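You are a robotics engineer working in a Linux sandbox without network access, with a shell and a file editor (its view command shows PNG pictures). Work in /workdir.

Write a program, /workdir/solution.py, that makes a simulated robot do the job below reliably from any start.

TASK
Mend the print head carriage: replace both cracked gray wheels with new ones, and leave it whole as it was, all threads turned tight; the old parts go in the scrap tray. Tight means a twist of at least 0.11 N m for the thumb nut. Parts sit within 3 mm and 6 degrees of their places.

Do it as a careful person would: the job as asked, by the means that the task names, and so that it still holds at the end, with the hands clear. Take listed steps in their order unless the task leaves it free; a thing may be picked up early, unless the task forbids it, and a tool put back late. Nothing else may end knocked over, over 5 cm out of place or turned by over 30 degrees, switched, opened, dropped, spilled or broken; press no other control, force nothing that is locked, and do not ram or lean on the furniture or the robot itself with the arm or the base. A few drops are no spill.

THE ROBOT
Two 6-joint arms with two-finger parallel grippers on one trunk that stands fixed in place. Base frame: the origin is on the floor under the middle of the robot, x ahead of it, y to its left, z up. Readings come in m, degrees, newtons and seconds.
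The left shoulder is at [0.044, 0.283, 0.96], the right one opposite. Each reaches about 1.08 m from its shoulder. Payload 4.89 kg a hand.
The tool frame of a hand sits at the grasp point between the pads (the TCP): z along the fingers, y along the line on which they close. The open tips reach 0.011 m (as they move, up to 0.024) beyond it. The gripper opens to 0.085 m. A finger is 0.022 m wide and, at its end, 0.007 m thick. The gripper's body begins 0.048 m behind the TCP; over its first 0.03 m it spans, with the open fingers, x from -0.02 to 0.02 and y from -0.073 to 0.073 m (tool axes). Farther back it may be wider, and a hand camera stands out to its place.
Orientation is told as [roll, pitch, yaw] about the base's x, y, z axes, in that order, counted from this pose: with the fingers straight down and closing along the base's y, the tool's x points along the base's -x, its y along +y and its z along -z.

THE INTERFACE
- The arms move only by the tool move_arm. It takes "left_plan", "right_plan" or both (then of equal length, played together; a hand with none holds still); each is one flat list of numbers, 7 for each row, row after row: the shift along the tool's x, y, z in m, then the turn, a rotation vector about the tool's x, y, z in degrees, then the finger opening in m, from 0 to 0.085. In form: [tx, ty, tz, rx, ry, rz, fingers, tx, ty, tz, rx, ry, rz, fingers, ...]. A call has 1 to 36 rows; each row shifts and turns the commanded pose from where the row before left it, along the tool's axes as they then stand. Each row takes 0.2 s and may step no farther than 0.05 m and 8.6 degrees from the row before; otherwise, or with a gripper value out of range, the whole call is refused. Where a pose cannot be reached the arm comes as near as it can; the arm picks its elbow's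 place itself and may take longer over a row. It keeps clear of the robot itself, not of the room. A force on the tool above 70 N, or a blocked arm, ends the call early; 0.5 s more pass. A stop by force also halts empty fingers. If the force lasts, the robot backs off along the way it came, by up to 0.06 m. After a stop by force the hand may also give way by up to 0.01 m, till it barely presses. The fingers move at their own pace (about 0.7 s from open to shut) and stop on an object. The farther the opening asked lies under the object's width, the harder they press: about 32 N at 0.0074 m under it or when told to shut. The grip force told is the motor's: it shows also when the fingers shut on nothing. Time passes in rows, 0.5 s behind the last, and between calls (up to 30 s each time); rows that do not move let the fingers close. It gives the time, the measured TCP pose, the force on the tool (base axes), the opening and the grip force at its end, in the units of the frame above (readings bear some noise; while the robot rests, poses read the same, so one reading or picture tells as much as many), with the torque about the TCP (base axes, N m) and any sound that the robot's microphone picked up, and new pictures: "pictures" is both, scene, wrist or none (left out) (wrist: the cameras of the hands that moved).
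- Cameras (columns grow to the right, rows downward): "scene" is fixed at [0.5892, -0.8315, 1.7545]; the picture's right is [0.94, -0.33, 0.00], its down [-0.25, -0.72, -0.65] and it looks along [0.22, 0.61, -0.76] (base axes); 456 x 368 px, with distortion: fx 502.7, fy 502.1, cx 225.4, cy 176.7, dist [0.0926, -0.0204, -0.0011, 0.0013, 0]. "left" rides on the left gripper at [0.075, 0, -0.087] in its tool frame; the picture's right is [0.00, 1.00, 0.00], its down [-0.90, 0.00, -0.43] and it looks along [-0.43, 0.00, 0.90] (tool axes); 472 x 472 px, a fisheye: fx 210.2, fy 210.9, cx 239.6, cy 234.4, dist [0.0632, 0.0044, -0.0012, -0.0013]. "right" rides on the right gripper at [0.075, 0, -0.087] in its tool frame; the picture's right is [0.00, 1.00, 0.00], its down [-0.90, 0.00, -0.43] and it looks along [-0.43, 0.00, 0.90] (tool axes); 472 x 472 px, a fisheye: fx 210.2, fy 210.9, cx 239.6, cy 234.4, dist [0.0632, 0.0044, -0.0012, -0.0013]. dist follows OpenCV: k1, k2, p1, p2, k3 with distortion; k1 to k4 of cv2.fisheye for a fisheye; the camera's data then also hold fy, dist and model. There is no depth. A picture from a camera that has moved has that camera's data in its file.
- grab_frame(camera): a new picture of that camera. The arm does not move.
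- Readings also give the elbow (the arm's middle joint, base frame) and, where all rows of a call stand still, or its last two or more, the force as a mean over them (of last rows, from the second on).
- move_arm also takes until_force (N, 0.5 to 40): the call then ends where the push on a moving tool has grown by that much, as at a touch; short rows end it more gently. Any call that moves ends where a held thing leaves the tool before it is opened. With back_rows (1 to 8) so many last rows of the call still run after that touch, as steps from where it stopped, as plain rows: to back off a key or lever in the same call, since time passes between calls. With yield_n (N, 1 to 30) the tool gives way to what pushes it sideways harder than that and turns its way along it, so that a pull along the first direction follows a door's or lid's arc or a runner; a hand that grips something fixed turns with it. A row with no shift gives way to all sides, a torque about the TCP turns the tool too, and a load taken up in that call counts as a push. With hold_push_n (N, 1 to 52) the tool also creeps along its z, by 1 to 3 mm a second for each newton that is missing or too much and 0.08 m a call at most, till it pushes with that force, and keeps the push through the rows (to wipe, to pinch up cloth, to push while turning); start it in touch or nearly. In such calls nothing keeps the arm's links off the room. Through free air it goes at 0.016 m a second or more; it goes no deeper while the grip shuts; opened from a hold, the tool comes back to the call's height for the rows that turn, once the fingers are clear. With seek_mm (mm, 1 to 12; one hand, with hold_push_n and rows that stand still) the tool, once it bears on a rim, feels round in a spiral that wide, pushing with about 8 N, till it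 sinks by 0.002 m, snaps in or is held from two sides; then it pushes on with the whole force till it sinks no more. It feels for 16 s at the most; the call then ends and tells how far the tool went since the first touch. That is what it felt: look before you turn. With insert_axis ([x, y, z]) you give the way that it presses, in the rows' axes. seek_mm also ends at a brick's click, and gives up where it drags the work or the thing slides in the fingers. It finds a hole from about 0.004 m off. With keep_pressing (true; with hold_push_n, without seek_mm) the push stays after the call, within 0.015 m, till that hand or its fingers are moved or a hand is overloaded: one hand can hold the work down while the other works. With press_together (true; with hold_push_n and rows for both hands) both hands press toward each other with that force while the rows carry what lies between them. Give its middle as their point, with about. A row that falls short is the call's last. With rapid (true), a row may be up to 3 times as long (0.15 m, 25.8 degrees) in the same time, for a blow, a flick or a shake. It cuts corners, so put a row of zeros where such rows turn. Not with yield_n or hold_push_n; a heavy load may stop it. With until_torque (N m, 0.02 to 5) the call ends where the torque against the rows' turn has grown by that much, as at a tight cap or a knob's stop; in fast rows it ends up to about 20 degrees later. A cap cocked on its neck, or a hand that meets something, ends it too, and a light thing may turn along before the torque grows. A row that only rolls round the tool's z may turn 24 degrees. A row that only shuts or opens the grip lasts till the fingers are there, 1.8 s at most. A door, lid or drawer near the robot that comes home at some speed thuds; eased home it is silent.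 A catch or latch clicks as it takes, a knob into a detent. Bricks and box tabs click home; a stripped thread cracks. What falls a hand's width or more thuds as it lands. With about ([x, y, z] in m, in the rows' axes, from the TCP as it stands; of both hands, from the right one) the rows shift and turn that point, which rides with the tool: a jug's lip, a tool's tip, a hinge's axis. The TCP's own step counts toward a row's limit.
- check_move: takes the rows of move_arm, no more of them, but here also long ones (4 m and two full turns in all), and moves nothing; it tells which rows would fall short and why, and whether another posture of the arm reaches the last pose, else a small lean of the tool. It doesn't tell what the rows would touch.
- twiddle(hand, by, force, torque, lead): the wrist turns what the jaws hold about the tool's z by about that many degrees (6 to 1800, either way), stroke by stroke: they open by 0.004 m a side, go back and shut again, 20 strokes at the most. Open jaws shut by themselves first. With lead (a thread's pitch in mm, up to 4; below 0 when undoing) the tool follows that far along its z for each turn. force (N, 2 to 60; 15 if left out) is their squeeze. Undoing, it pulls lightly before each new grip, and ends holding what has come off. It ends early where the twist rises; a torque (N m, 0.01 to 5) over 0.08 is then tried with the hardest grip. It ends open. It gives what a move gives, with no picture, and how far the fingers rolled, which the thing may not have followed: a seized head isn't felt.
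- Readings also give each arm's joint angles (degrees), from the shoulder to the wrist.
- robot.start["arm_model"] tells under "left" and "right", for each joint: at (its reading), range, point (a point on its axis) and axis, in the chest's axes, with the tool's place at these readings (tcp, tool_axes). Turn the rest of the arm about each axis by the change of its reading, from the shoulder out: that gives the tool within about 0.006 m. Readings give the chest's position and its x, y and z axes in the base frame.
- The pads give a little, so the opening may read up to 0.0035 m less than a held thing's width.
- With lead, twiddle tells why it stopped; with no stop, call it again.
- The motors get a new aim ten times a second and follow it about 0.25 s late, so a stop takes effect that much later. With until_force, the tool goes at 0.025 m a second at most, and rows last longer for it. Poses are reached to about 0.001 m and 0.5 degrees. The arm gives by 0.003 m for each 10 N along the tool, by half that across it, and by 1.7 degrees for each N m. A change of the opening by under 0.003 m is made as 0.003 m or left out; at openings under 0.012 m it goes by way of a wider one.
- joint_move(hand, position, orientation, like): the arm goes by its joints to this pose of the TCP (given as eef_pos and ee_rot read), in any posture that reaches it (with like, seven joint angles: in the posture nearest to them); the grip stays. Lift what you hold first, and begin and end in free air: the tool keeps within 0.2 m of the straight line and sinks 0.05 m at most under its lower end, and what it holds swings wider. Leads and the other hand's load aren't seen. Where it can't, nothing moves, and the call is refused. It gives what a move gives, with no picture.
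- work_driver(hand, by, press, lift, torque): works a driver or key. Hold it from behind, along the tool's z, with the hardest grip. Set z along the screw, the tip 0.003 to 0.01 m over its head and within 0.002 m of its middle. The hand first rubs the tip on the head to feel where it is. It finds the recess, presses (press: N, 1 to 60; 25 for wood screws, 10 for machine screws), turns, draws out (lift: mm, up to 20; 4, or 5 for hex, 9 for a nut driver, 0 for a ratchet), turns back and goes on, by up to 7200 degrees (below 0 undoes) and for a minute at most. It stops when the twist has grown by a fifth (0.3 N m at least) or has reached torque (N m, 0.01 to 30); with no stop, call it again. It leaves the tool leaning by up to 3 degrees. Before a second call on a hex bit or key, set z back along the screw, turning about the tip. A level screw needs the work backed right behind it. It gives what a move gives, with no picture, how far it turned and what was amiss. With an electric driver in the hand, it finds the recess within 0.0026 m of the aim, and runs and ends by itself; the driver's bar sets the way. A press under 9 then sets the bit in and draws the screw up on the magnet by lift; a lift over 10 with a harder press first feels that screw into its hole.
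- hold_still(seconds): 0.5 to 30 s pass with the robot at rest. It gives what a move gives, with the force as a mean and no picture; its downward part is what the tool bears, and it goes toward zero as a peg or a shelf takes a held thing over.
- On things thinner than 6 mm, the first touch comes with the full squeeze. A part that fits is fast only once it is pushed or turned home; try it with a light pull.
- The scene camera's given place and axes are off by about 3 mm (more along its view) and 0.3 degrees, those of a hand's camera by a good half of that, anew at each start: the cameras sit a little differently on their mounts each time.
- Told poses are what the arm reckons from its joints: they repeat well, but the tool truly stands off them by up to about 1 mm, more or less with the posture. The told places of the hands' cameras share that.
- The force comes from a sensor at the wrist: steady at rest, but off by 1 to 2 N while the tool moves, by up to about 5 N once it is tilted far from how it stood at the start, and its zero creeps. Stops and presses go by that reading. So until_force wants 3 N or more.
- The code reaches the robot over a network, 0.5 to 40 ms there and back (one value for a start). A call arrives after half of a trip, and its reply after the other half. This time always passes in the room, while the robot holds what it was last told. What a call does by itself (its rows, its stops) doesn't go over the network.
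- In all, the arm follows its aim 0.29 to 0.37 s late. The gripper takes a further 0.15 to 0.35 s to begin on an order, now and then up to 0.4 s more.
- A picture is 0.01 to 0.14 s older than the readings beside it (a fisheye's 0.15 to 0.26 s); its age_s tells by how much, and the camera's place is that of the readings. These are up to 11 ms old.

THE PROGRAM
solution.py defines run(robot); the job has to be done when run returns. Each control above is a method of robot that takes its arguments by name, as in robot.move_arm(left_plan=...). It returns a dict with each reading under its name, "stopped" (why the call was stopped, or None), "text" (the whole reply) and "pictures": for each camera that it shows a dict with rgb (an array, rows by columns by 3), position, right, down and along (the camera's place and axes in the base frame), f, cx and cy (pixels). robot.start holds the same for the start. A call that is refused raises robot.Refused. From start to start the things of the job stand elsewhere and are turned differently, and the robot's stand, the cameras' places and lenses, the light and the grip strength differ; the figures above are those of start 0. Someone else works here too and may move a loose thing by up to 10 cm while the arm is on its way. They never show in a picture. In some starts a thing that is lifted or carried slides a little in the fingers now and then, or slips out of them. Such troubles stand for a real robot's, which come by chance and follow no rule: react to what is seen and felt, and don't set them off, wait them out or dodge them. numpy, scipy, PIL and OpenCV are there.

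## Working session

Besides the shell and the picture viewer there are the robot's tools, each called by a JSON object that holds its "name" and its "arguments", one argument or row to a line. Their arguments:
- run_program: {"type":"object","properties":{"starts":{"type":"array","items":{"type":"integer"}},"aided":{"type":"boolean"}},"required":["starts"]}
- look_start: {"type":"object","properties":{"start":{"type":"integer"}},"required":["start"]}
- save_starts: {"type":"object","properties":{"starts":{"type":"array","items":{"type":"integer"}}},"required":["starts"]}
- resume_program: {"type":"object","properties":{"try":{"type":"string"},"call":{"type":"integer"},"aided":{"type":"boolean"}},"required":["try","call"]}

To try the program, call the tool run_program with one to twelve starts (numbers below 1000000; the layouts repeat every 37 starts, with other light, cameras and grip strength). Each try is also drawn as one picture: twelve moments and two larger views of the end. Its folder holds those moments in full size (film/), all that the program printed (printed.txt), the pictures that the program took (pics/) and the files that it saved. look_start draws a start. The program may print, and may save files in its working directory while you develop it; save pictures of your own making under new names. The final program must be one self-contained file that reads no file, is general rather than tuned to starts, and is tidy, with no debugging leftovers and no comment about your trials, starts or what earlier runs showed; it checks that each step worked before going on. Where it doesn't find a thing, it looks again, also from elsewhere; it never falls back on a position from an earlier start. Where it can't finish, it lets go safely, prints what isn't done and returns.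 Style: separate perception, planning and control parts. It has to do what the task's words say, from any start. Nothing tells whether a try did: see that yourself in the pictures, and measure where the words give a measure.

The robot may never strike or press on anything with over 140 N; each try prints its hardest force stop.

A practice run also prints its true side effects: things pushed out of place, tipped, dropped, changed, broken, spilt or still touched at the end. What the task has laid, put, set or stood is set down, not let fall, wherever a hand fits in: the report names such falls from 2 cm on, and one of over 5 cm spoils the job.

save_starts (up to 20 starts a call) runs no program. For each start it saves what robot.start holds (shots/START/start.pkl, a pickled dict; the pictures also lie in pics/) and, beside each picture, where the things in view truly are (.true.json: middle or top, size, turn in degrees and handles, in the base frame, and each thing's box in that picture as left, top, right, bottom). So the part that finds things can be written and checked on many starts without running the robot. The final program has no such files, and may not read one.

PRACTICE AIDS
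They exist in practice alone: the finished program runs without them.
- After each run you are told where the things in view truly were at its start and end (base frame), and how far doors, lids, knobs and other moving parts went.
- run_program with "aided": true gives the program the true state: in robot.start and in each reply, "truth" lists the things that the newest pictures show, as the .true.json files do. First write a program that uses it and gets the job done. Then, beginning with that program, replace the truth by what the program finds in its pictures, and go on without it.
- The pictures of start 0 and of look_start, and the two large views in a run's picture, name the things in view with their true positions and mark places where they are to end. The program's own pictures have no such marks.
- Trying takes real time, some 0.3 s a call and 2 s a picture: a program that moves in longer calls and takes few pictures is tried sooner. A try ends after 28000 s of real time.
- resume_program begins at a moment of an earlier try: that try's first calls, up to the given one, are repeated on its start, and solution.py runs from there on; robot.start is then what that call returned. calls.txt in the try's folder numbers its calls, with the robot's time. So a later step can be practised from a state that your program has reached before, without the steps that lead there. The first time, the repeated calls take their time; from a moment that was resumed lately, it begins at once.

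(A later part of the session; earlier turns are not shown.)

View /workdir/dev/m.png

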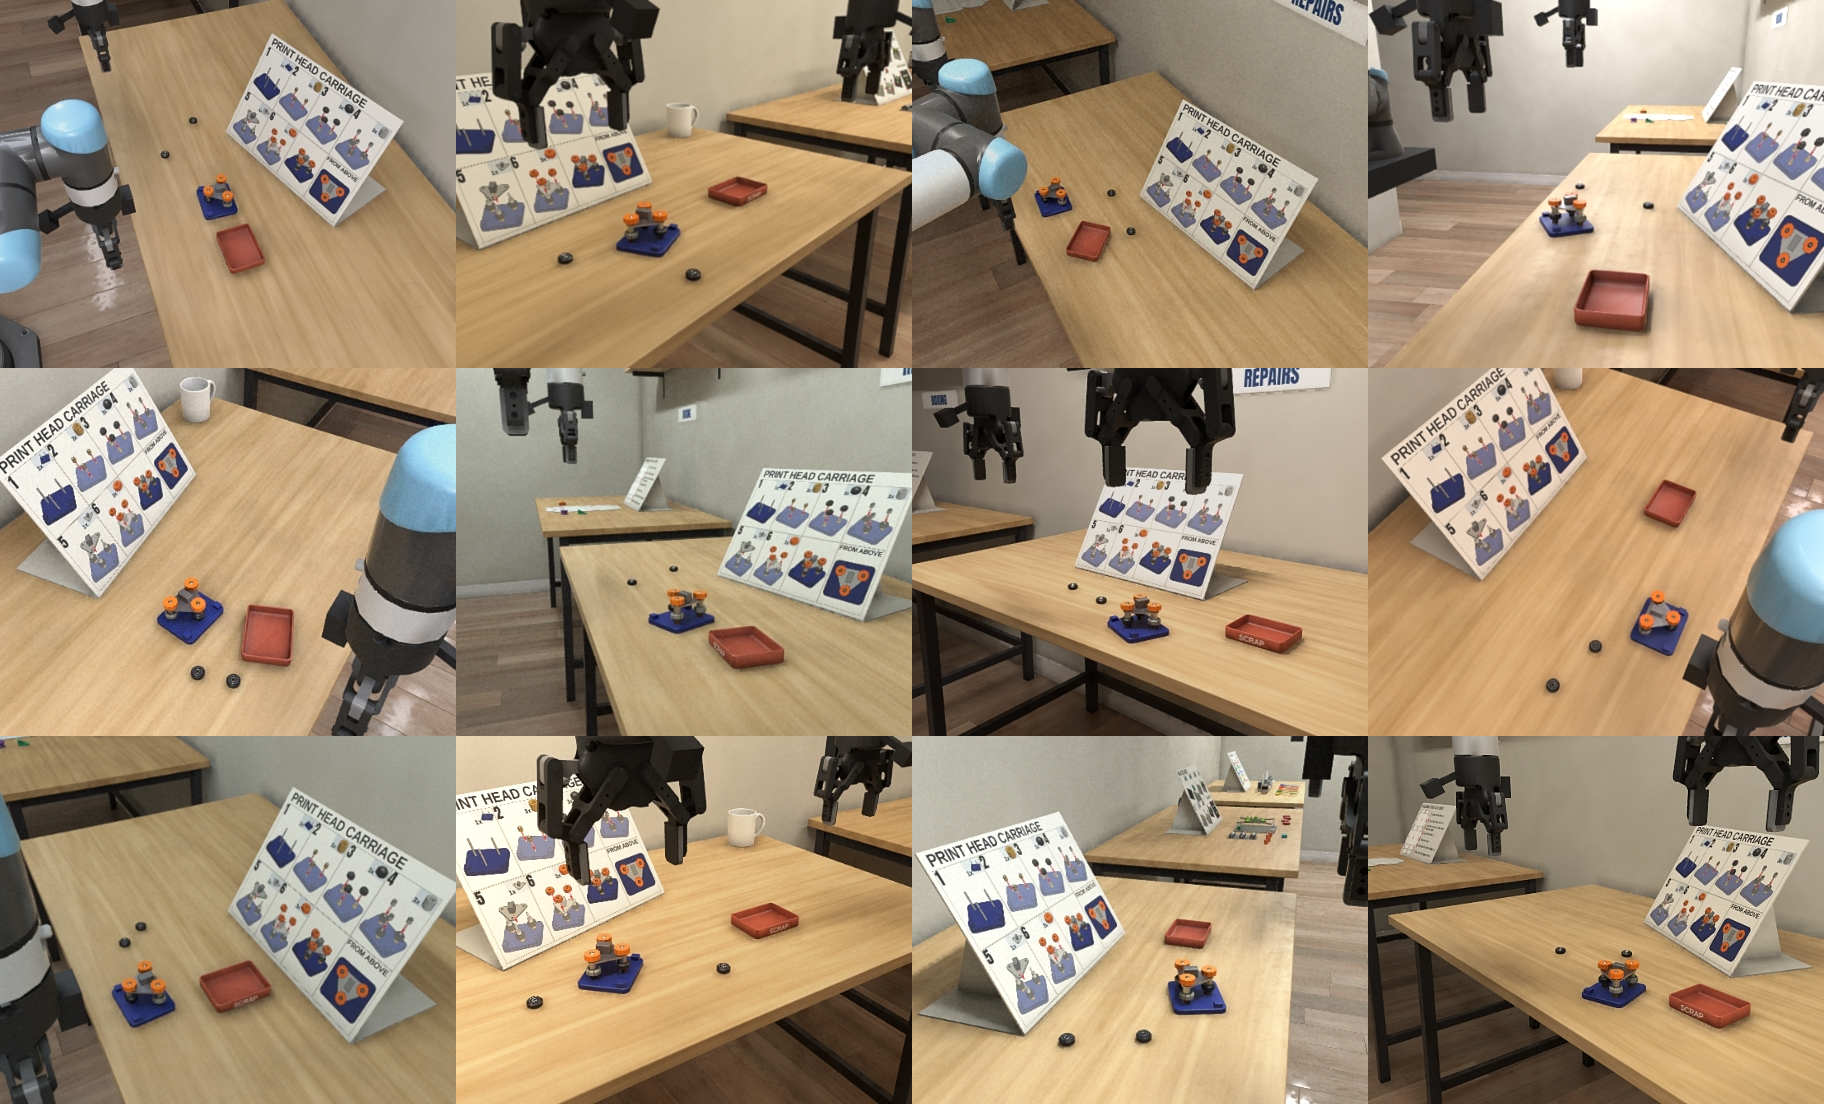

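View /workdir/dev/z.png

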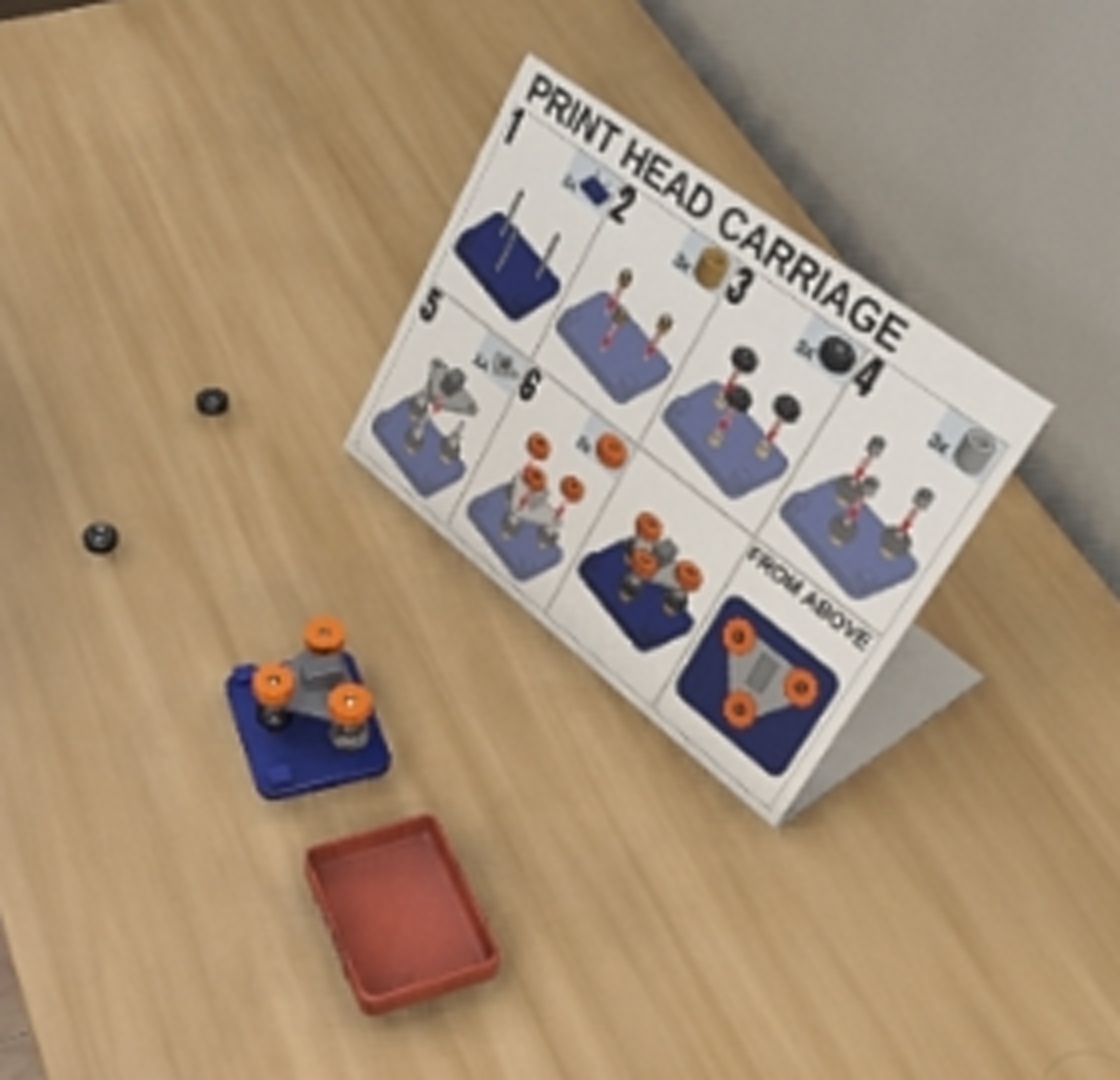

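```bash
cd /workdir; ls . dev; python3 -c "
import pickle,cv2,numpy as np
for j,(a,b) in enumerate([(12,24),(24,36)]):
    ims=[]
    for i in range(a,b):
        s=pickle.load(open(f'/workdir/shots/{i}/start.pkl','rb'))
        ims.append(cv2.resize(s['pictures']['scene']['rgb'],(456,368)))
    m=np.vstack([np.hstack(ims[r*4:r*4+4]) for r in range(3)])
    cv2.imwrite(f'/workdir/dev/m{j}.png',m[...,::-1])
"
python3 - <<'E'
import json,pickle,numpy as np
for i in range(37):
    T=[]
    for c in ('scene','left','right'):
        for x in json.load(open(f'/workdir/shots/{i}/pics/000_{c}.true.json'))['things']:
            k=(x['name'],tuple(x.get('centre',x.get('top'))))
            if k not in [t[0] for t in T]: T.append((k,x))
    names=sorted(set(k[0] for k,_ in T))
    tr=[(x['centre'],x['yaw']) for k,x in T if k[0]=='scrap tray']
    car=[(x['centre'],x['yaw']) for k,x in T if k[0]=='print head carriage']
    print(i,car,tr,[n for n in names if n not in ('print head carriage','roller wheel','front plate','thumb nut','cracked gray wheel','scrap tray','scrap tray inside','brass spacer','aluminum spacer')])
E
```

```text
.:
dev
pics
shots
start0

dev:
m.png
z.png
0 [([0.835, -0.085, 0.769], -93.0)] [([0.84, -0.24, 0.751], -90.0)] []
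1 [([0.775, 0.24, 0.769], -67.0)] [] []
2 [([0.745, 0.284, 0.769], -96.0)] [([0.769, 0.095, 0.751], 44.0)] []
3 [([0.66, 0.13, 0.769], -61.0)] [([0.79, -0.14, 0.751], -90.0)] []
4 [([0.899, 0.201, 0.769], -97.0)] [([0.755, 0.168, 0.751], 114.0)] []
5 [([0.787, 0.125, 0.769], -155.0)] [] []
6 [([0.825, 0.055, 0.769], -112.0)] [] []
7 [([0.684, 0.253, 0.769], -87.0)] [([0.79, -0.04, 0.751], -90.0)] []
8 [([0.763, 0.114, 0.769], -86.0)] [] []
9 [([0.786, 0.245, 0.769], -44.0)] [([0.79, -0.09, 0.751], -90.0)] []
10 [([0.823, 0.07, 0.769], -69.0)] [([0.89, -0.19, 0.751], -90.0)] []
11 [([0.711, -0.089, 0.769], -162.0)] [] []
12 [([0.78, 0.466, 0.769], -75.0)] [] []
13 [([0.676, 0.203, 0.769], -25.0)] [([0.79, -0.09, 0.751], -90.0)] []
14 [([0.727, 0.005, 0.769], -23.0)] [([0.867, 0.054, 0.751], -84.0)] []
15 [([0.762, -0.041, 0.769], -43.0)] [] []
16 [([0.773, 0.07, 0.769], -98.0)] [] []
17 [([0.902, 0.357, 0.769], -128.0)] [] []
18 [([0.861, 0.169, 0.769], -93.0)] [([0.89, -0.09, 0.751], -90.0)] []
19 [([0.887, 0.465, 0.769], -113.0)] [] []
20 [([0.832, 0.183, 0.769], -117.0)] [] []
21 [([0.791, 0.255, 0.769], -110.0)] [([0.708, 0.048, 0.751], 172.0)] []
22 [([0.857, 0.223, 0.769], -52.0)] [] []
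23 [([0.855, 0.17, 0.769], -72.0)] [] []
24 [([0.843, 0.082, 0.769], -133.0)] [([0.84, -0.09, 0.751], -90.0)] []
25 [([0.726, 0.059, 0.769], -101.0)] [([0.903, -0.044, 0.751], 24.0)] []
26 [([0.79, 0.371, 0.769], -109.0)] [] []
27 [([0.847, 0.032, 0.769], -7.0)] [] []
28 [([0.808, 0.002, 0.769], -53.0)] [] []
29 [([0.827, 0.142, 0.769], -6.0)] [([0.84, -0.04, 0.751], -90.0)] []
30 [([0.682, 0.226, 0.769], -115.0)] [] []
31 [([0.676, 0.077, 0.769], -114.0)] [([0.79, -0.14, 0.751], -90.0)] []
32 [([0.744, 0.314, 0.769], -133.0)] [([0.783, 0.04, 0.751], 74.0)] []
33 [([0.761, 0.071, 0.769], -84.0)] [([0.84, -0.09, 0.751], -90.0)] []
34 [([0.769, 0.232, 0.769], -57.0)] [([0.89, -0.14, 0.751], -90.0)] []
35 [([0.908, 0.129, 0.769], -123.0)] [([0.813, -0.006, 0.751], 5.0)] []
36 [([0.728, -0.013, 0.769], -45.0)] [([0.84, -0.24, 0.751], -90.0)] []
```

View /workdir/dev/m0.png

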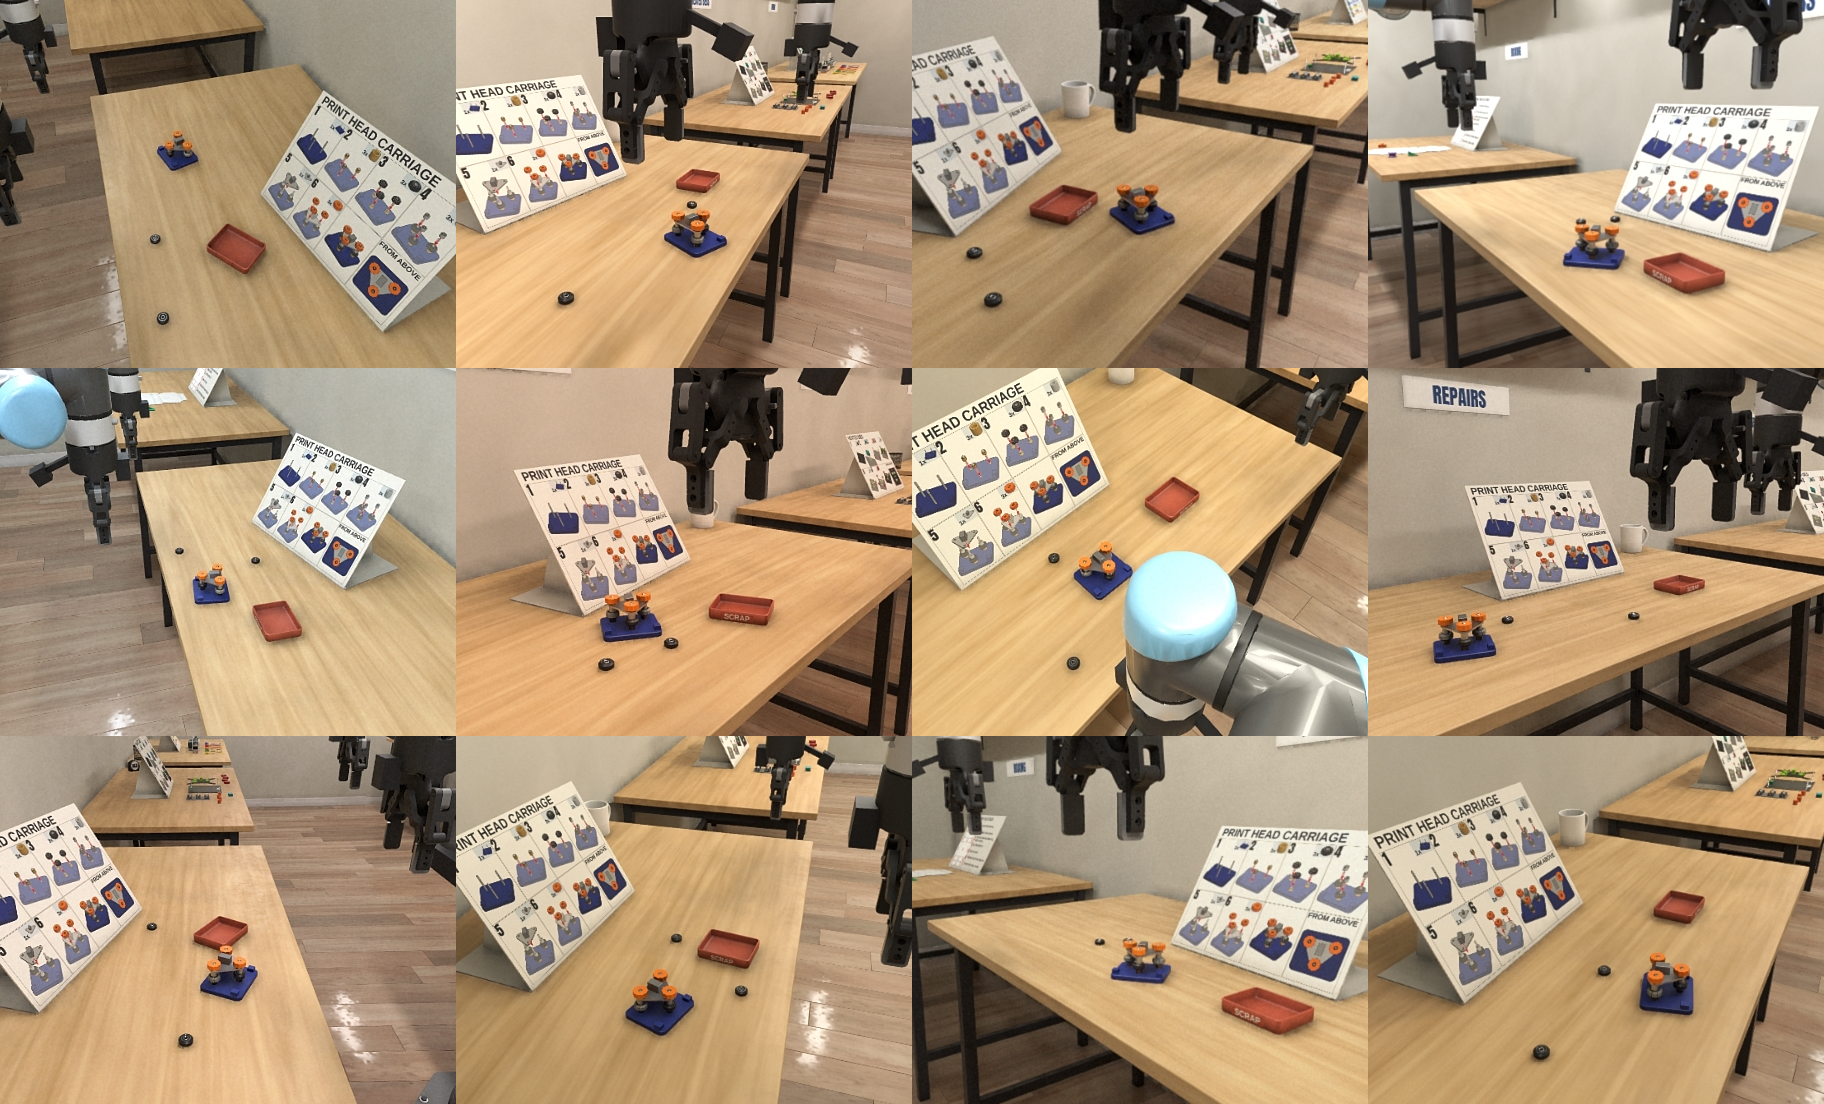

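View /workdir/dev/m1.png

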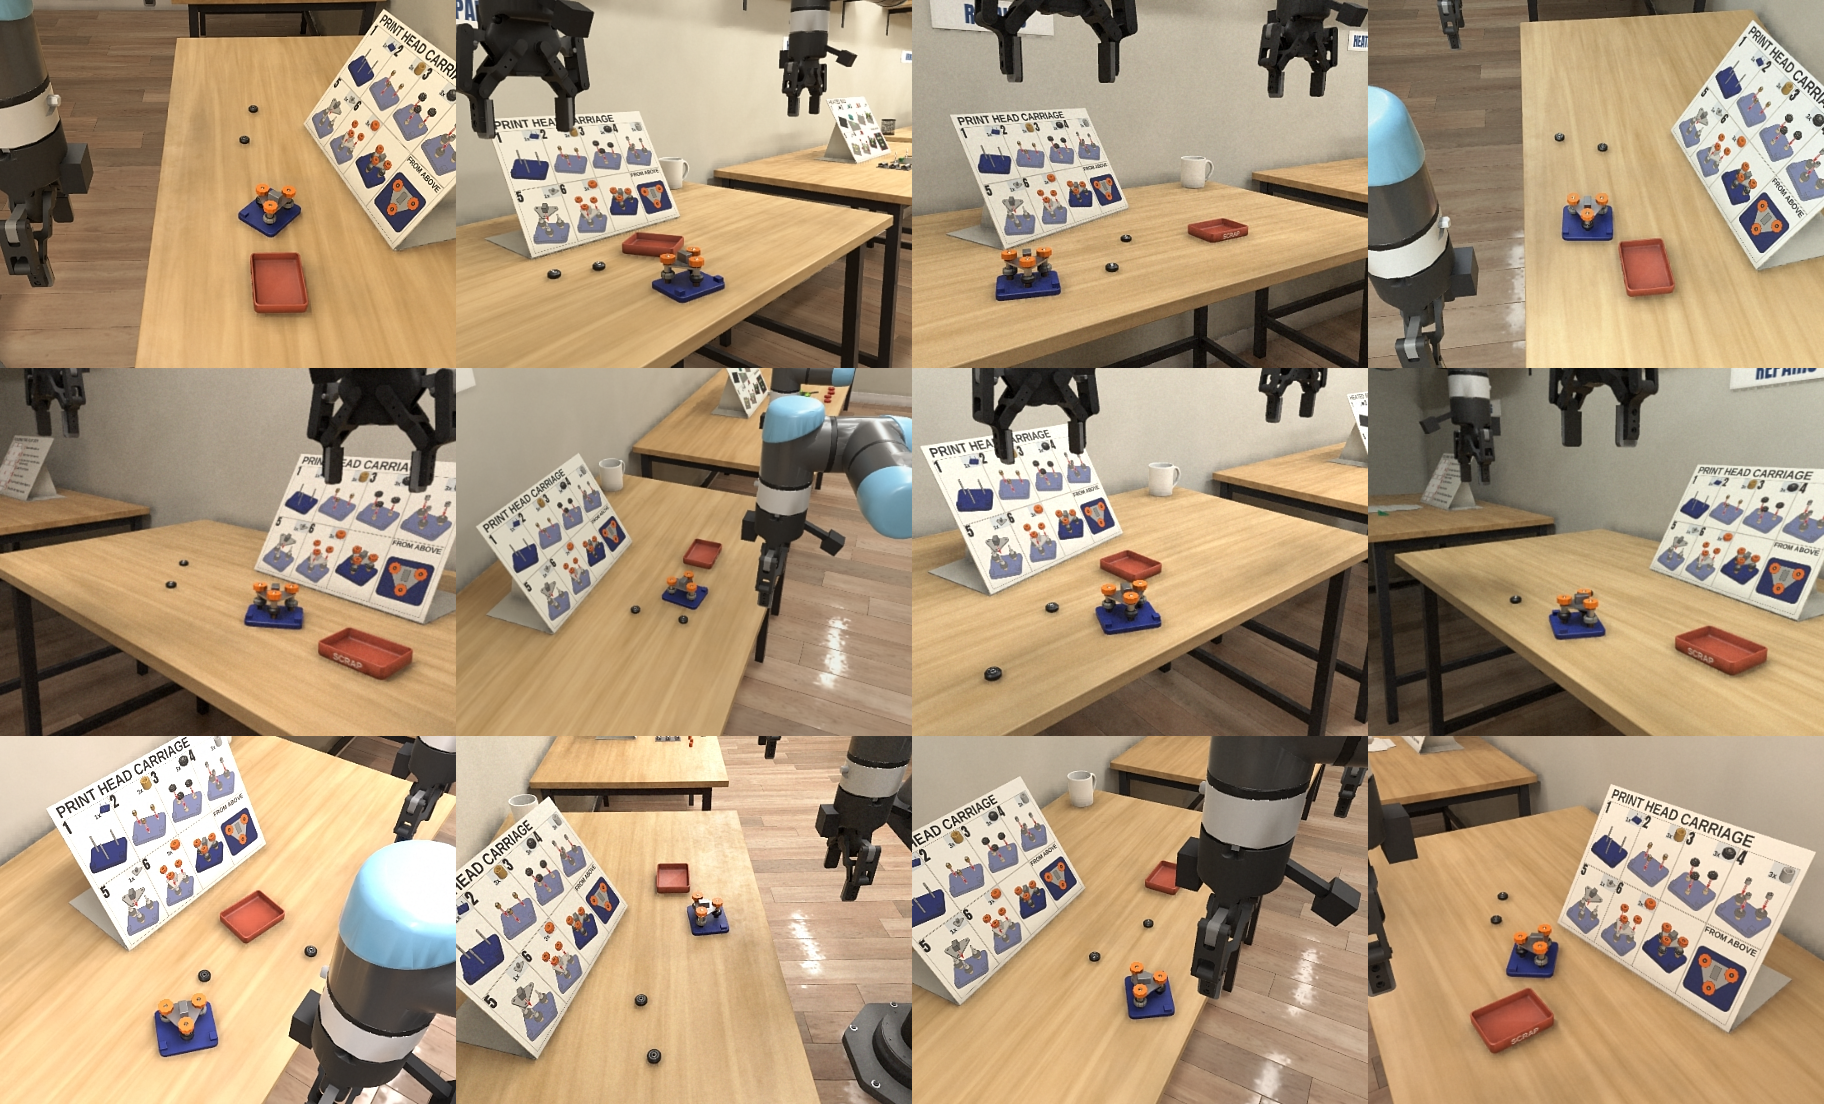

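```bash
cd /workdir; cat > dev/lib0.py <<'E'
import numpy as np, math, pickle
from scipy.spatial.transform import Rotation as Rot
R0=np.diag([-1.,1.,-1.])
def rot_of(rpy): return Rot.from_euler('xyz',rpy,degrees=True).as_matrix()@R0
def down(yaw,pitch=0,roll=0): return Rot.from_euler('z',yaw,degrees=True).as_matrix()@Rot.from_euler('xy',[roll,pitch],degrees=True).as_matrix()@R0
class Arm:
    def __init__(s,robot,side):
        s.robot=robot;s.side=side;s.last=robot.start;s.sync();s.grip=min(0.085,robot.start[side+'_grip_width'])
    def sync(s):
        s.p=np.array(s.last[s.side+'_eef_pos'],float);s.R=rot_of(s.last[s.side+'_ee_rot'])
    def rows(s,p,R,grip,step=0.04,turn=8.0):
        d=np.array(p)-s.p; rv=Rot.from_matrix(s.R.T@R).as_rotvec()
        n=max(1,int(math.ceil(max(np.linalg.norm(d)/step,np.degrees(np.linalg.norm(rv))/turn))))
        out=[];Rc=s.R.copy()
        for i in range(n):
            out.append(list(Rc.T@d/n)+list(np.degrees(rv)/n)+[grip]); Rc=Rc@Rot.from_rotvec(rv/n).as_matrix()
        return out
    def send(s,rows,**kw):
        for i in range(0,len(rows),36):
            k=dict(kw)
            if i+36<len(rows): k['pictures']='none'
            k.setdefault('pictures','none')
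            s.last=s.robot.move_arm(**{s.side+'_plan':[float(v) for r in rows[i:i+36] for v in r]},**k)
            if s.last['stopped']: break
        return s.last
    def go(s,p,R=None,grip=None,step=0.04,turn=8.0,still=1,**kw):
        if R is None:R=s.R
        if grip is not None:s.grip=grip
        rows=s.rows(p,R,s.grip,step,turn)+[[0]*6+[s.grip]]*still
        r=s.send(rows,**kw)
        s.p=np.array(p,float);s.R=R
        if r['stopped']: s.sync()
        return r
    def fingers(s,g,**kw):
        s.grip=g
        return s.send([[0]*6+[g]],**kw)
    def show(s,tag):
        r=s.last;h=s.side
        print(tag,'t',r['t'],'pos',r[h+'_eef_pos'],'rot',r[h+'_ee_rot'],'F',r[h+'_force'],'T',r[h+'_wrist_torque'],'w',r[h+'_grip_width'],'gf',r[h+'_grasp_force'],'stop',r['stopped'],'cmd',np.round(s.p,4))
def truth(r,name): return [t for t in r['truth'] if t['name']==name]
E
cat > dev/e1.py <<'E'
def run(robot):
    L=Arm(robot,'left')
    print(robot.start['truth'])
    c=np.array(truth(robot.start,'print head carriage')[0]['centre'])
    pics=[]
    def snap(tag):
        r=robot.grab_frame(camera='left'); print(tag, list(r.keys())); pics.append((tag,L.last['left_eef_pos'],L.last['left_ee_rot'],r['pictures']['left']))
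    r=L.go([c[0],c[1],0.92],down(0),still=2);L.show('a');print(r['text']);snap('a')
    L.go([c[0],c[1],0.83],down(0),still=2);L.show('b');snap('b')
    L.go([c[0]+0.07,c[1],0.83],down(0),still=2);L.show('c');snap('c')
    L.go([c[0],c[1],0.83],down(90),still=2);L.show('d');snap('d')
    L.go([c[0],c[1],0.83],down(-90),still=2);L.show('e');snap('e')
    L.go([c[0],c[1],0.85],down(0),still=2)
    L.go([c[0]-0.07,c[1],0.79],down(0,-35),still=2);L.show('f');snap('f')
    L.go([c[0]-0.07,c[1],0.86],down(0),still=2)
    w=[t['centre'] for t in truth(robot.start,'roller wheel') if t['centre'][2]<0.75][0]
    L.go([w[0],w[1],0.86],down(0),still=2)
    L.go([w[0],w[1],0.77],down(0),still=2);L.show('g');snap('g')
    L.go([w[0]+0.06,w[1],0.77],down(0),still=2);L.show('h');snap('h')
    for g in (0.06,0.04,0.03,0.02,0.012,0.0):
        L.fingers(g);L.show(g);snap(str(g))
    pickle.dump(pics,open('pics.pkl','wb'))
E
cat dev/lib0.py dev/e1.py > solution.py
```

```text
(no output)
```

{"name": "run_program", "arguments": {
  "starts": [8],
  "aided": true
}}

```text
start 8: the program ran to its end; ended at 36 s after 31 calls; force stops 0; side effects: xc wheel1 is still touched; picture: runs/003_start8/film.png
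truly, at the start (base frame, m): print head carriage middle [0.763, 0.114, 0.769], turned -86.0 degrees; roller wheel middle [0.785, 0.284, 0.745], turned -74.0 degrees; roller wheel middle [0.832, 0.321, 0.745], turned 123.0 degrees; aluminum spacer middle [0.784, 0.087, 0.775], turned -86.0 degrees; roller wheel middle [0.742, 0.112, 0.764], turned -86.0 degrees; front plate middle [0.762, 0.113, 0.79], turned -86.0 degrees; thumb nut middle [0.781, 0.143, 0.79], turned -86.0 degrees; thumb nut middle [0.784, 0.087, 0.79], turned -86.0 degrees; thumb nut middle [0.742, 0.112, 0.79], turned -86.0 degrees; cracked gray wheel middle [0.781, 0.143, 0.764], turned -86.0 degrees; cracked gray wheel middle [0.784, 0.087, 0.764], turned -86.0 degrees; scrap tray inside top [0.922, 0.063, 0.744], turned -1.0 degrees
truly, at the end (base frame, m): print head carriage middle [0.763, 0.114, 0.769], turned -86.0 degrees; brass spacer middle [0.781, 0.143, 0.754], turned -86.0 degrees; roller wheel middle [0.785, 0.284, 0.745], turned -74.0 degrees; aluminum spacer middle [0.781, 0.143, 0.775], turned -86.0 degrees; roller wheel middle [0.834, 0.293, 0.745], turned 124.0 degrees; aluminum spacer middle [0.784, 0.087, 0.775], turned -86.0 degrees; brass spacer middle [0.742, 0.112, 0.754], turned -86.0 degrees; roller wheel middle [0.742, 0.112, 0.764], turned -86.0 degrees; front plate middle [0.762, 0.113, 0.79], turned -86.0 degrees; thumb nut middle [0.781, 0.143, 0.79], turned -86.0 degrees; thumb nut middle [0.784, 0.087, 0.79], turned -86.0 degrees; thumb nut middle [0.742, 0.112, 0.79], turned -86.0 degrees; cracked gray wheel middle [0.781, 0.143, 0.764], turned -86.0 degrees; cracked gray wheel middle [0.784, 0.087, 0.764], turned -86.0 degrees; scrap tray inside top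 [0.922, 0.063, 0.744], turned -1.0 degrees; scrap tray middle [0.922, 0.063, 0.751], turned -1.0 degrees
 'taken', 'truth', 'pictures']
c t 5.7 pos [0.8324, 0.1138, 0.83] rot [-0.1, -0.1, 0.0] F [0.1, 0.5, -0.5] T [-0.07, 0.02, -0.01] w 0.0851 gf 0.1 stop None cmd [0.833 0.114 0.83 ]
c ['stopped', 'text', 'taken', 'truth', 'pictures']
d t 9.2 pos [0.7629, 0.1136, 0.83] rot [-0.2, -0.1, 89.9] F [0.1, -0.2, -0.6] T [0.06, 0.02, -0.01] w 0.0851 gf 0.0 stop None cmd [0.763 0.114 0.83 ]
d ['stopped', 'text', 'taken', 'truth', 'pictures']
e t 14.9 pos [0.7627, 0.1134, 0.8301] rot [0.0, -0.1, -90.2] F [0.1, -0.1, -0.5] T [0.03, 0.01, -0.01] w 0.0851 gf 0.1 stop None cmd [0.763 0.114 0.83 ]
e ['stopped', 'text', 'taken', 'truth', 'pictures']
f t 20.4 pos [0.6923, 0.1139, 0.7907] rot [0.1, -35.1, -0.4] F [1.0, -0.5, -0.3] T [0.08, 0.11, 0.07] w 0.0851 gf 0.0 stop None cmd [0.693 0.114 0.79 ]
f ['stopped', 'text', 'taken', 'truth', 'pictures']
g t 26.3 pos [0.7852, 0.2835, 0.7701] rot [0.1, -0.2, -0.3] F [-0.4, 0.0, -0.2] T [0.01, -0.04, 0.01] w 0.0851 gf 0.1 stop None cmd [0.785 0.284 0.77 ]
g ['stopped', 'text', 'taken', 'truth', 'pictures']
h t 27.8 pos [0.8442, 0.2835, 0.7701] rot [0.1, -0.1, -0.3] F [-0.8, 0.0, -0.6] T [0.0, -0.11, -0.01] w 0.0851 gf 0.2 stop None cmd [0.845 0.284 0.77 ]
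h ['stopped', 'text', 'taken', 'truth', 'pictures']
0.06 t 29.2 pos [0.8441, 0.2835, 0.7702] rot [0.2, -0.1, -0.3] F [-0.9, 0.1, 1.1] T [0.0, -0.04, 0.02] w 0.0605 gf 0.3 stop None cmd [0.845 0.284 0.77 ]
0.06 ['stopped', 'text', 'taken', 'truth', 'pictures']
0.04 t 30.5 pos [0.8447, 0.2842, 0.7736] rot [0.5, -0.2, -0.3] F [-1.2, 1.6, 5.3] T [0.16, -0.06, -0.02] w 0.0409 gf 1.8 stop None cmd [0.845 0.284 0.77 ]
0.04 ['stopped', 'text', 'taken', 'truth', 'pictures']
0.03 t 31.8 pos [0.8451, 0.2846, 0.7747] rot [0.5, -0.1, -0.3] F [-0.5, 2.3, 6.9] T [0.15, -0.02, -0.02] w 0.03 gf 1.8 stop None cmd [0.845 0.284 0.77 ]
0.03 ['stopped', 'text', 'taken', 'truth', 'pictures']
0.02 t 33.1 pos [0.8455, 0.2847, 0.7752] rot [0.5, 0.1, -0.2] F [-0.1, 2.4, 8.0] T [0.15, 0.05, -0.03] w 0.0204 gf 1.7 stop None cmd [0.845 0.284 0.77 ]
0.02 ['stopped', 'text', 'taken', 'truth', 'pictures']
0.012 t 34.2 pos [0.8459, 0.285, 0.7755] rot [0.1, -0.2, -0.3] F [-1.0, 2.4, 9.1] T [0.21, 0.03, -0.03] w 0.0129 gf 1.6 stop None cmd [0.845 0.284 0.77 ]
0.012 ['stopped', 'text', 'taken', 'truth', 'pictures']
0.0 t 35.7 pos [0.8449, 0.2842, 0.7751] rot [-0.1, 0.0, -0.3] F [-1.5, 2.1, 9.1] T [0.08, 0.11, -0.03] w 0.0 gf 36.6 stop None cmd [0.845 0.284 0.77 ]
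0.0 ['stopped', 'text', 'taken', 'truth', 'pictures']
```

```bash
cd /workdir; ls runs/003_start8 runs/003_start8/pics; head -c 5000 runs/003_start8/printed.txt; cat runs/003_start8/calls.txt | head -20; python3 -c "
import pickle,cv2,numpy as np
P=pickle.load(open('runs/003_start8/pics.pkl','rb'))
ims=[cv2.resize(p[3]['rgb'],None,fx=1.4,fy=1.4,interpolation=cv2.INTER_CUBIC) for p in P[:6]]
cv2.imwrite('dev/m.png',np.vstack([np.hstack(ims[:3]),np.hstack(ims[3:6])])[...,::-1])
ims=[p[3]['rgb'] for p in P[6:14]]
cv2.imwrite('dev/m1.png',np.vstack([np.hstack(ims[:4]),np.hstack(ims[4:8])])[...,::-1])
"
```

```text
runs/003_start8:
calls.txt
film
film.png
pics
pics.pkl
printed.txt
solution.py

runs/003_start8/pics:
000_left.json
000_left.png
000_right.json
000_right.png
000_scene.json
000_scene.png
002_left.json
002_left.png
004_left.json
004_left.png
007_left.json
007_left.png
009_left.json
009_left.png
012_left.json
012_left.png
016_left.json
016_left.png
021_left.json
021_left.png
023_left.json
023_left.png
025_left.json
025_left.png
027_left.json
027_left.png
030_left.json
030_left.png
032_left.json
032_left.png
034_left.json
034_left.png
036_left.json
036_left.png
[{'name': 'print head carriage', 'centre': [0.763, 0.114, 0.769], 'size': [0.1, 0.086, 0.058], 'yaw': -86.0, 'tilt': 0, 'foot_top_z': [0.74, 0.798]}, {'name': 'roller wheel', 'centre': [0.785, 0.284, 0.745], 'size': [0.024, 0.024, 0.011], 'yaw': -74.0, 'tilt': 0, 'foot_top_z': [0.74, 0.751]}, {'name': 'roller wheel', 'centre': [0.832, 0.321, 0.745], 'size': [0.024, 0.024, 0.011], 'yaw': 123.0, 'tilt': 0, 'foot_top_z': [0.74, 0.751]}, {'name': 'aluminum spacer', 'centre': [0.784, 0.087, 0.775], 'size': [0.012, 0.012, 0.011], 'yaw': -86.0, 'tilt': 0, 'foot_top_z': [0.77, 0.781]}, {'name': 'roller wheel', 'centre':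 [0.742, 0.112, 0.764], 'size': [0.024, 0.024, 0.011], 'yaw': -86.0, 'tilt': 0, 'foot_top_z': [0.759, 0.77]}, {'name': 'front plate', 'centre': [0.762, 0.113, 0.79], 'size': [0.073, 0.058, 0.019], 'yaw': -86.0, 'tilt': 0, 'foot_top_z': [0.781, 0.8]}, {'name': 'thumb nut', 'centre': [0.781, 0.143, 0.79], 'size': [0.026, 0.026, 0.012], 'yaw': -86.0, 'tilt': 0, 'foot_top_z': [0.784, 0.796]}, {'name': 'thumb nut', 'centre': [0.784, 0.087, 0.79], 'size': [0.026, 0.026, 0.012], 'yaw': -86.0, 'tilt': 0, 'foot_top_z': [0.784, 0.796]}, {'name': 'thumb nut', 'centre': [0.742, 0.112, 0.79], 'size': [0.026, 0.026, 0.012], 'yaw': -86.0, 'tilt': 0, 'foot_top_z': [0.784, 0.796]}, {'name': 'cracked gray wheel', 'centre': [0.781, 0.143, 0.764], 'size': [0.024, 0.024, 0.011], 'yaw': -86.0, 'tilt': 0, 'foot_top_z': [0.759, 0.77]}, {'name': 'cracked gray wheel', 'centre': [0.784, 0.087, 0.764], 'size': [0.024, 0.024, 0.011], 'yaw': -86.0, 'tilt': 0, 'foot_top_z': [0.759, 0.77]}, {'name': 'scrap tray inside', 'top': [0.922, 0.063, 0.744], 'size': [0.1, 0.075], 'yaw': -1.0}]
a t 2.5 pos [0.7622, 0.1138, 0.9197] rot [-0.1, -0.1, 0.0] F [0.0, 0.4, -0.1] T [-0.06, 0.01, 0.01] w 0.0851 gf 0.0 stop None cmd [0.763 0.114 0.92 ]
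t: 2.5
left_eef_pos: [0.7622, 0.1138, 0.9197]
left_ee_rot: [-0.1, -0.1, 0.0]
left_force: [0.0, 0.4, -0.1]
left_mean force: [0.53, -0.3, -0.25]
left_wrist_torque: [-0.06, 0.01, 0.01]
left_grip_width: 0.0851
left_grasp_force: 0.0
left_joint angles: [13.5, 41.2, 0.0, 66.3, 107.6, 90.0, 13.4]
left_elbow: [0.331, 0.348, 1.28]
right_eef_pos: [0.5762, -0.1945, 0.9927]
right_ee_rot: [0.0, 0.0, -0.1]
right_force: [-0.3, -0.4, -0.2]
right_mean force: [-0.24, -0.13, 0.17]
right_wrist_torque: [0.07, -0.02, 0.02]
right_grip_width: 0.0851
right_grasp_force: 0.0
right_joint angles: [9.8, 11.1, 0.0, 100.2, 111.3, 90.0, 9.9]
right_elbow: [0.139, -0.399, 1.3769]
left joints allow a turn about the tool's z of: [180.0, -160.0]
chest position: [-0.0001, 0.0, 0.9598]
chest axes: [[1.0, -0.0001, 0.0], [0.0001, 1.0, 0.0], [0.0, 0.0, 1.0]]
a ['stopped', 'text', 'taken', 'truth', 'pictures']
b t 4.2 pos [0.7626, 0.1139, 0.8298] rot [-0.1, -0.1, 0.0] F [0.0, -0.2, -0.2] T [0.03, 0.0, 0.01] w 0.0851 gf 0.1 stop None cmd [0.763 0.114 0.83 ]
b ['stopped', 'text', 'taken', 'truth', 'pictures']
c t 5.7 pos [0.8324, 0.1138, 0.83] rot [-0.1, -0.1, 0.0] F [0.1, 0.5, -0.5] T [-0.07, 0.02, -0.01] w 0.0851 gf 0.1 stop None cmd [0.833 0.114 0.83 ]
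c ['stopped', 'text', 'taken', 'truth', 'pictures']
d t 9.2 pos [0.7629, 0.1136, 0.83] rot [-0.2, -0.1, 89.9] F [0.1, -0.2, -0.6] T [0.06, 0.02, -0.01] w 0.0851 gf 0.0 stop None cmd [0.763 0.114 0.83 ]
d ['stopped', 'text', 'taken', 'truth', 'pictures']
e t 14.9 pos [0.7627, 0.1134, 0.8301] rot [0.0, -0.1, -90.2] F [0.1, -0.1, -0.5] T [0.03, 0.01, -0.01] w 0.0851 gf 0.1 stop None cmd [0.763 0.114 0.83 ]
e ['stopped', 'text', 'taken', 'truth', 'pictures']
f t 20.4 pos [0.6923, 0.1139, 0.7907] rot [0.1, -35.1, -0.4] F [1.0, -0.5, -0.3] T [0.08, 0.11, 0.07] w 0.0851 gf 0.0 stop None cmd [0.693 0.114 0.79 ]
f ['stopped', 'text', 'taken', 'truth', 'pictures']
g t 26.3 pos [0.7852, 0.2835, 0.7701] rot [0.1, -0.2, -0.3] F [-0.4, 0.0, -0.2] T [0.01, -0.04, 0.01] w 0.0851 gf 0.1 stop None cmd [0.785 0.284 0.77 ]
g ['stopped', 'text', 'taken', 'truth', 'pictures']
h t 27.8 pos [0.8442, 0.2835, 0.7701] rot [0.1, -0.1, -0.3] F [-0.8, 0.0, -0.6] T [0.0, -0.11, -0.01] w 0.0851 gf 0.2 stop None cmd [0.845 0.284 0.77 ]
h ['stopped', 'text', 'taken', 'truth', 'pictures']
0.06 t 29.2 pos [0.8441, 0.2835, 0.7702] rot [0.2, -0.1, -0.3] F [-0.9, 0.1, 1.1] T [0.0, -0.04, 0.02] w 0.0605 gf 0.3 stop None cmd [0.845 0.284 0.77 ]
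0.06 ['stopped', 'text', 'taken', 'truth', 'pictures']
0.04 t 30.5 pos [0.8447, 0.2842, 0.7736] rot [0.5, -0.2, -0.3] F [-1.2, 1.6, 5.3] T [0.16, -0.06, -0.02] w 0.0409 gf 1.8 stop None cmd [0.845 0.284 0.77 ]
0.04 ['stopped', 'text', 'taken', 'truth', 'pictures']
0.03 t 31.8 pos [0.8451, 0.2846, 0.7747] rot [0.5, -0.1, -0.3] F [-0.5, 2.3, 6.9] T [0.15, -0.02, -0.02] w 0.03 gf 1.8 stop None cmd [0.845 0.284 0.77 ]
0.03 ['stopped', 'text', 'taken', 'truth', 'pictures']
0.02 t 33.1 pos [0.8455, 0.2847, 0.7752] rot [0.5, 0.1, -0.2] F [-0.1, 2.4, 8.0] T [0.15, 0.05, -0.03] w 0.0204 gf 1.7 stop None cmd [0.845 0.284 0.77 ]
0.02 ['stopped', 'text', 'taken', 'truth', 'pictures']
0.012 t 34.2 pos [0.8459, 01 2.5 s move_arm
2 2.5 s grab_frame
3 4.2 s move_arm
4 4.2 s grab_frame
5 5.7 s move_arm
6 5.7 s grab_frame
7 9.2 s move_arm
8 9.2 s grab_frame
9 14.9 s move_arm
10 14.9 s grab_frame
11 18.4 s move_arm
12 20.4 s move_arm
13 20.4 s grab_frame
14 22.5 s move_arm
15 24.6 s move_arm
16 26.3 s move_arm
17 26.3 s grab_frame
18 27.8 s move_arm
19 27.8 s grab_frame
20 29.2 s move_arm
```

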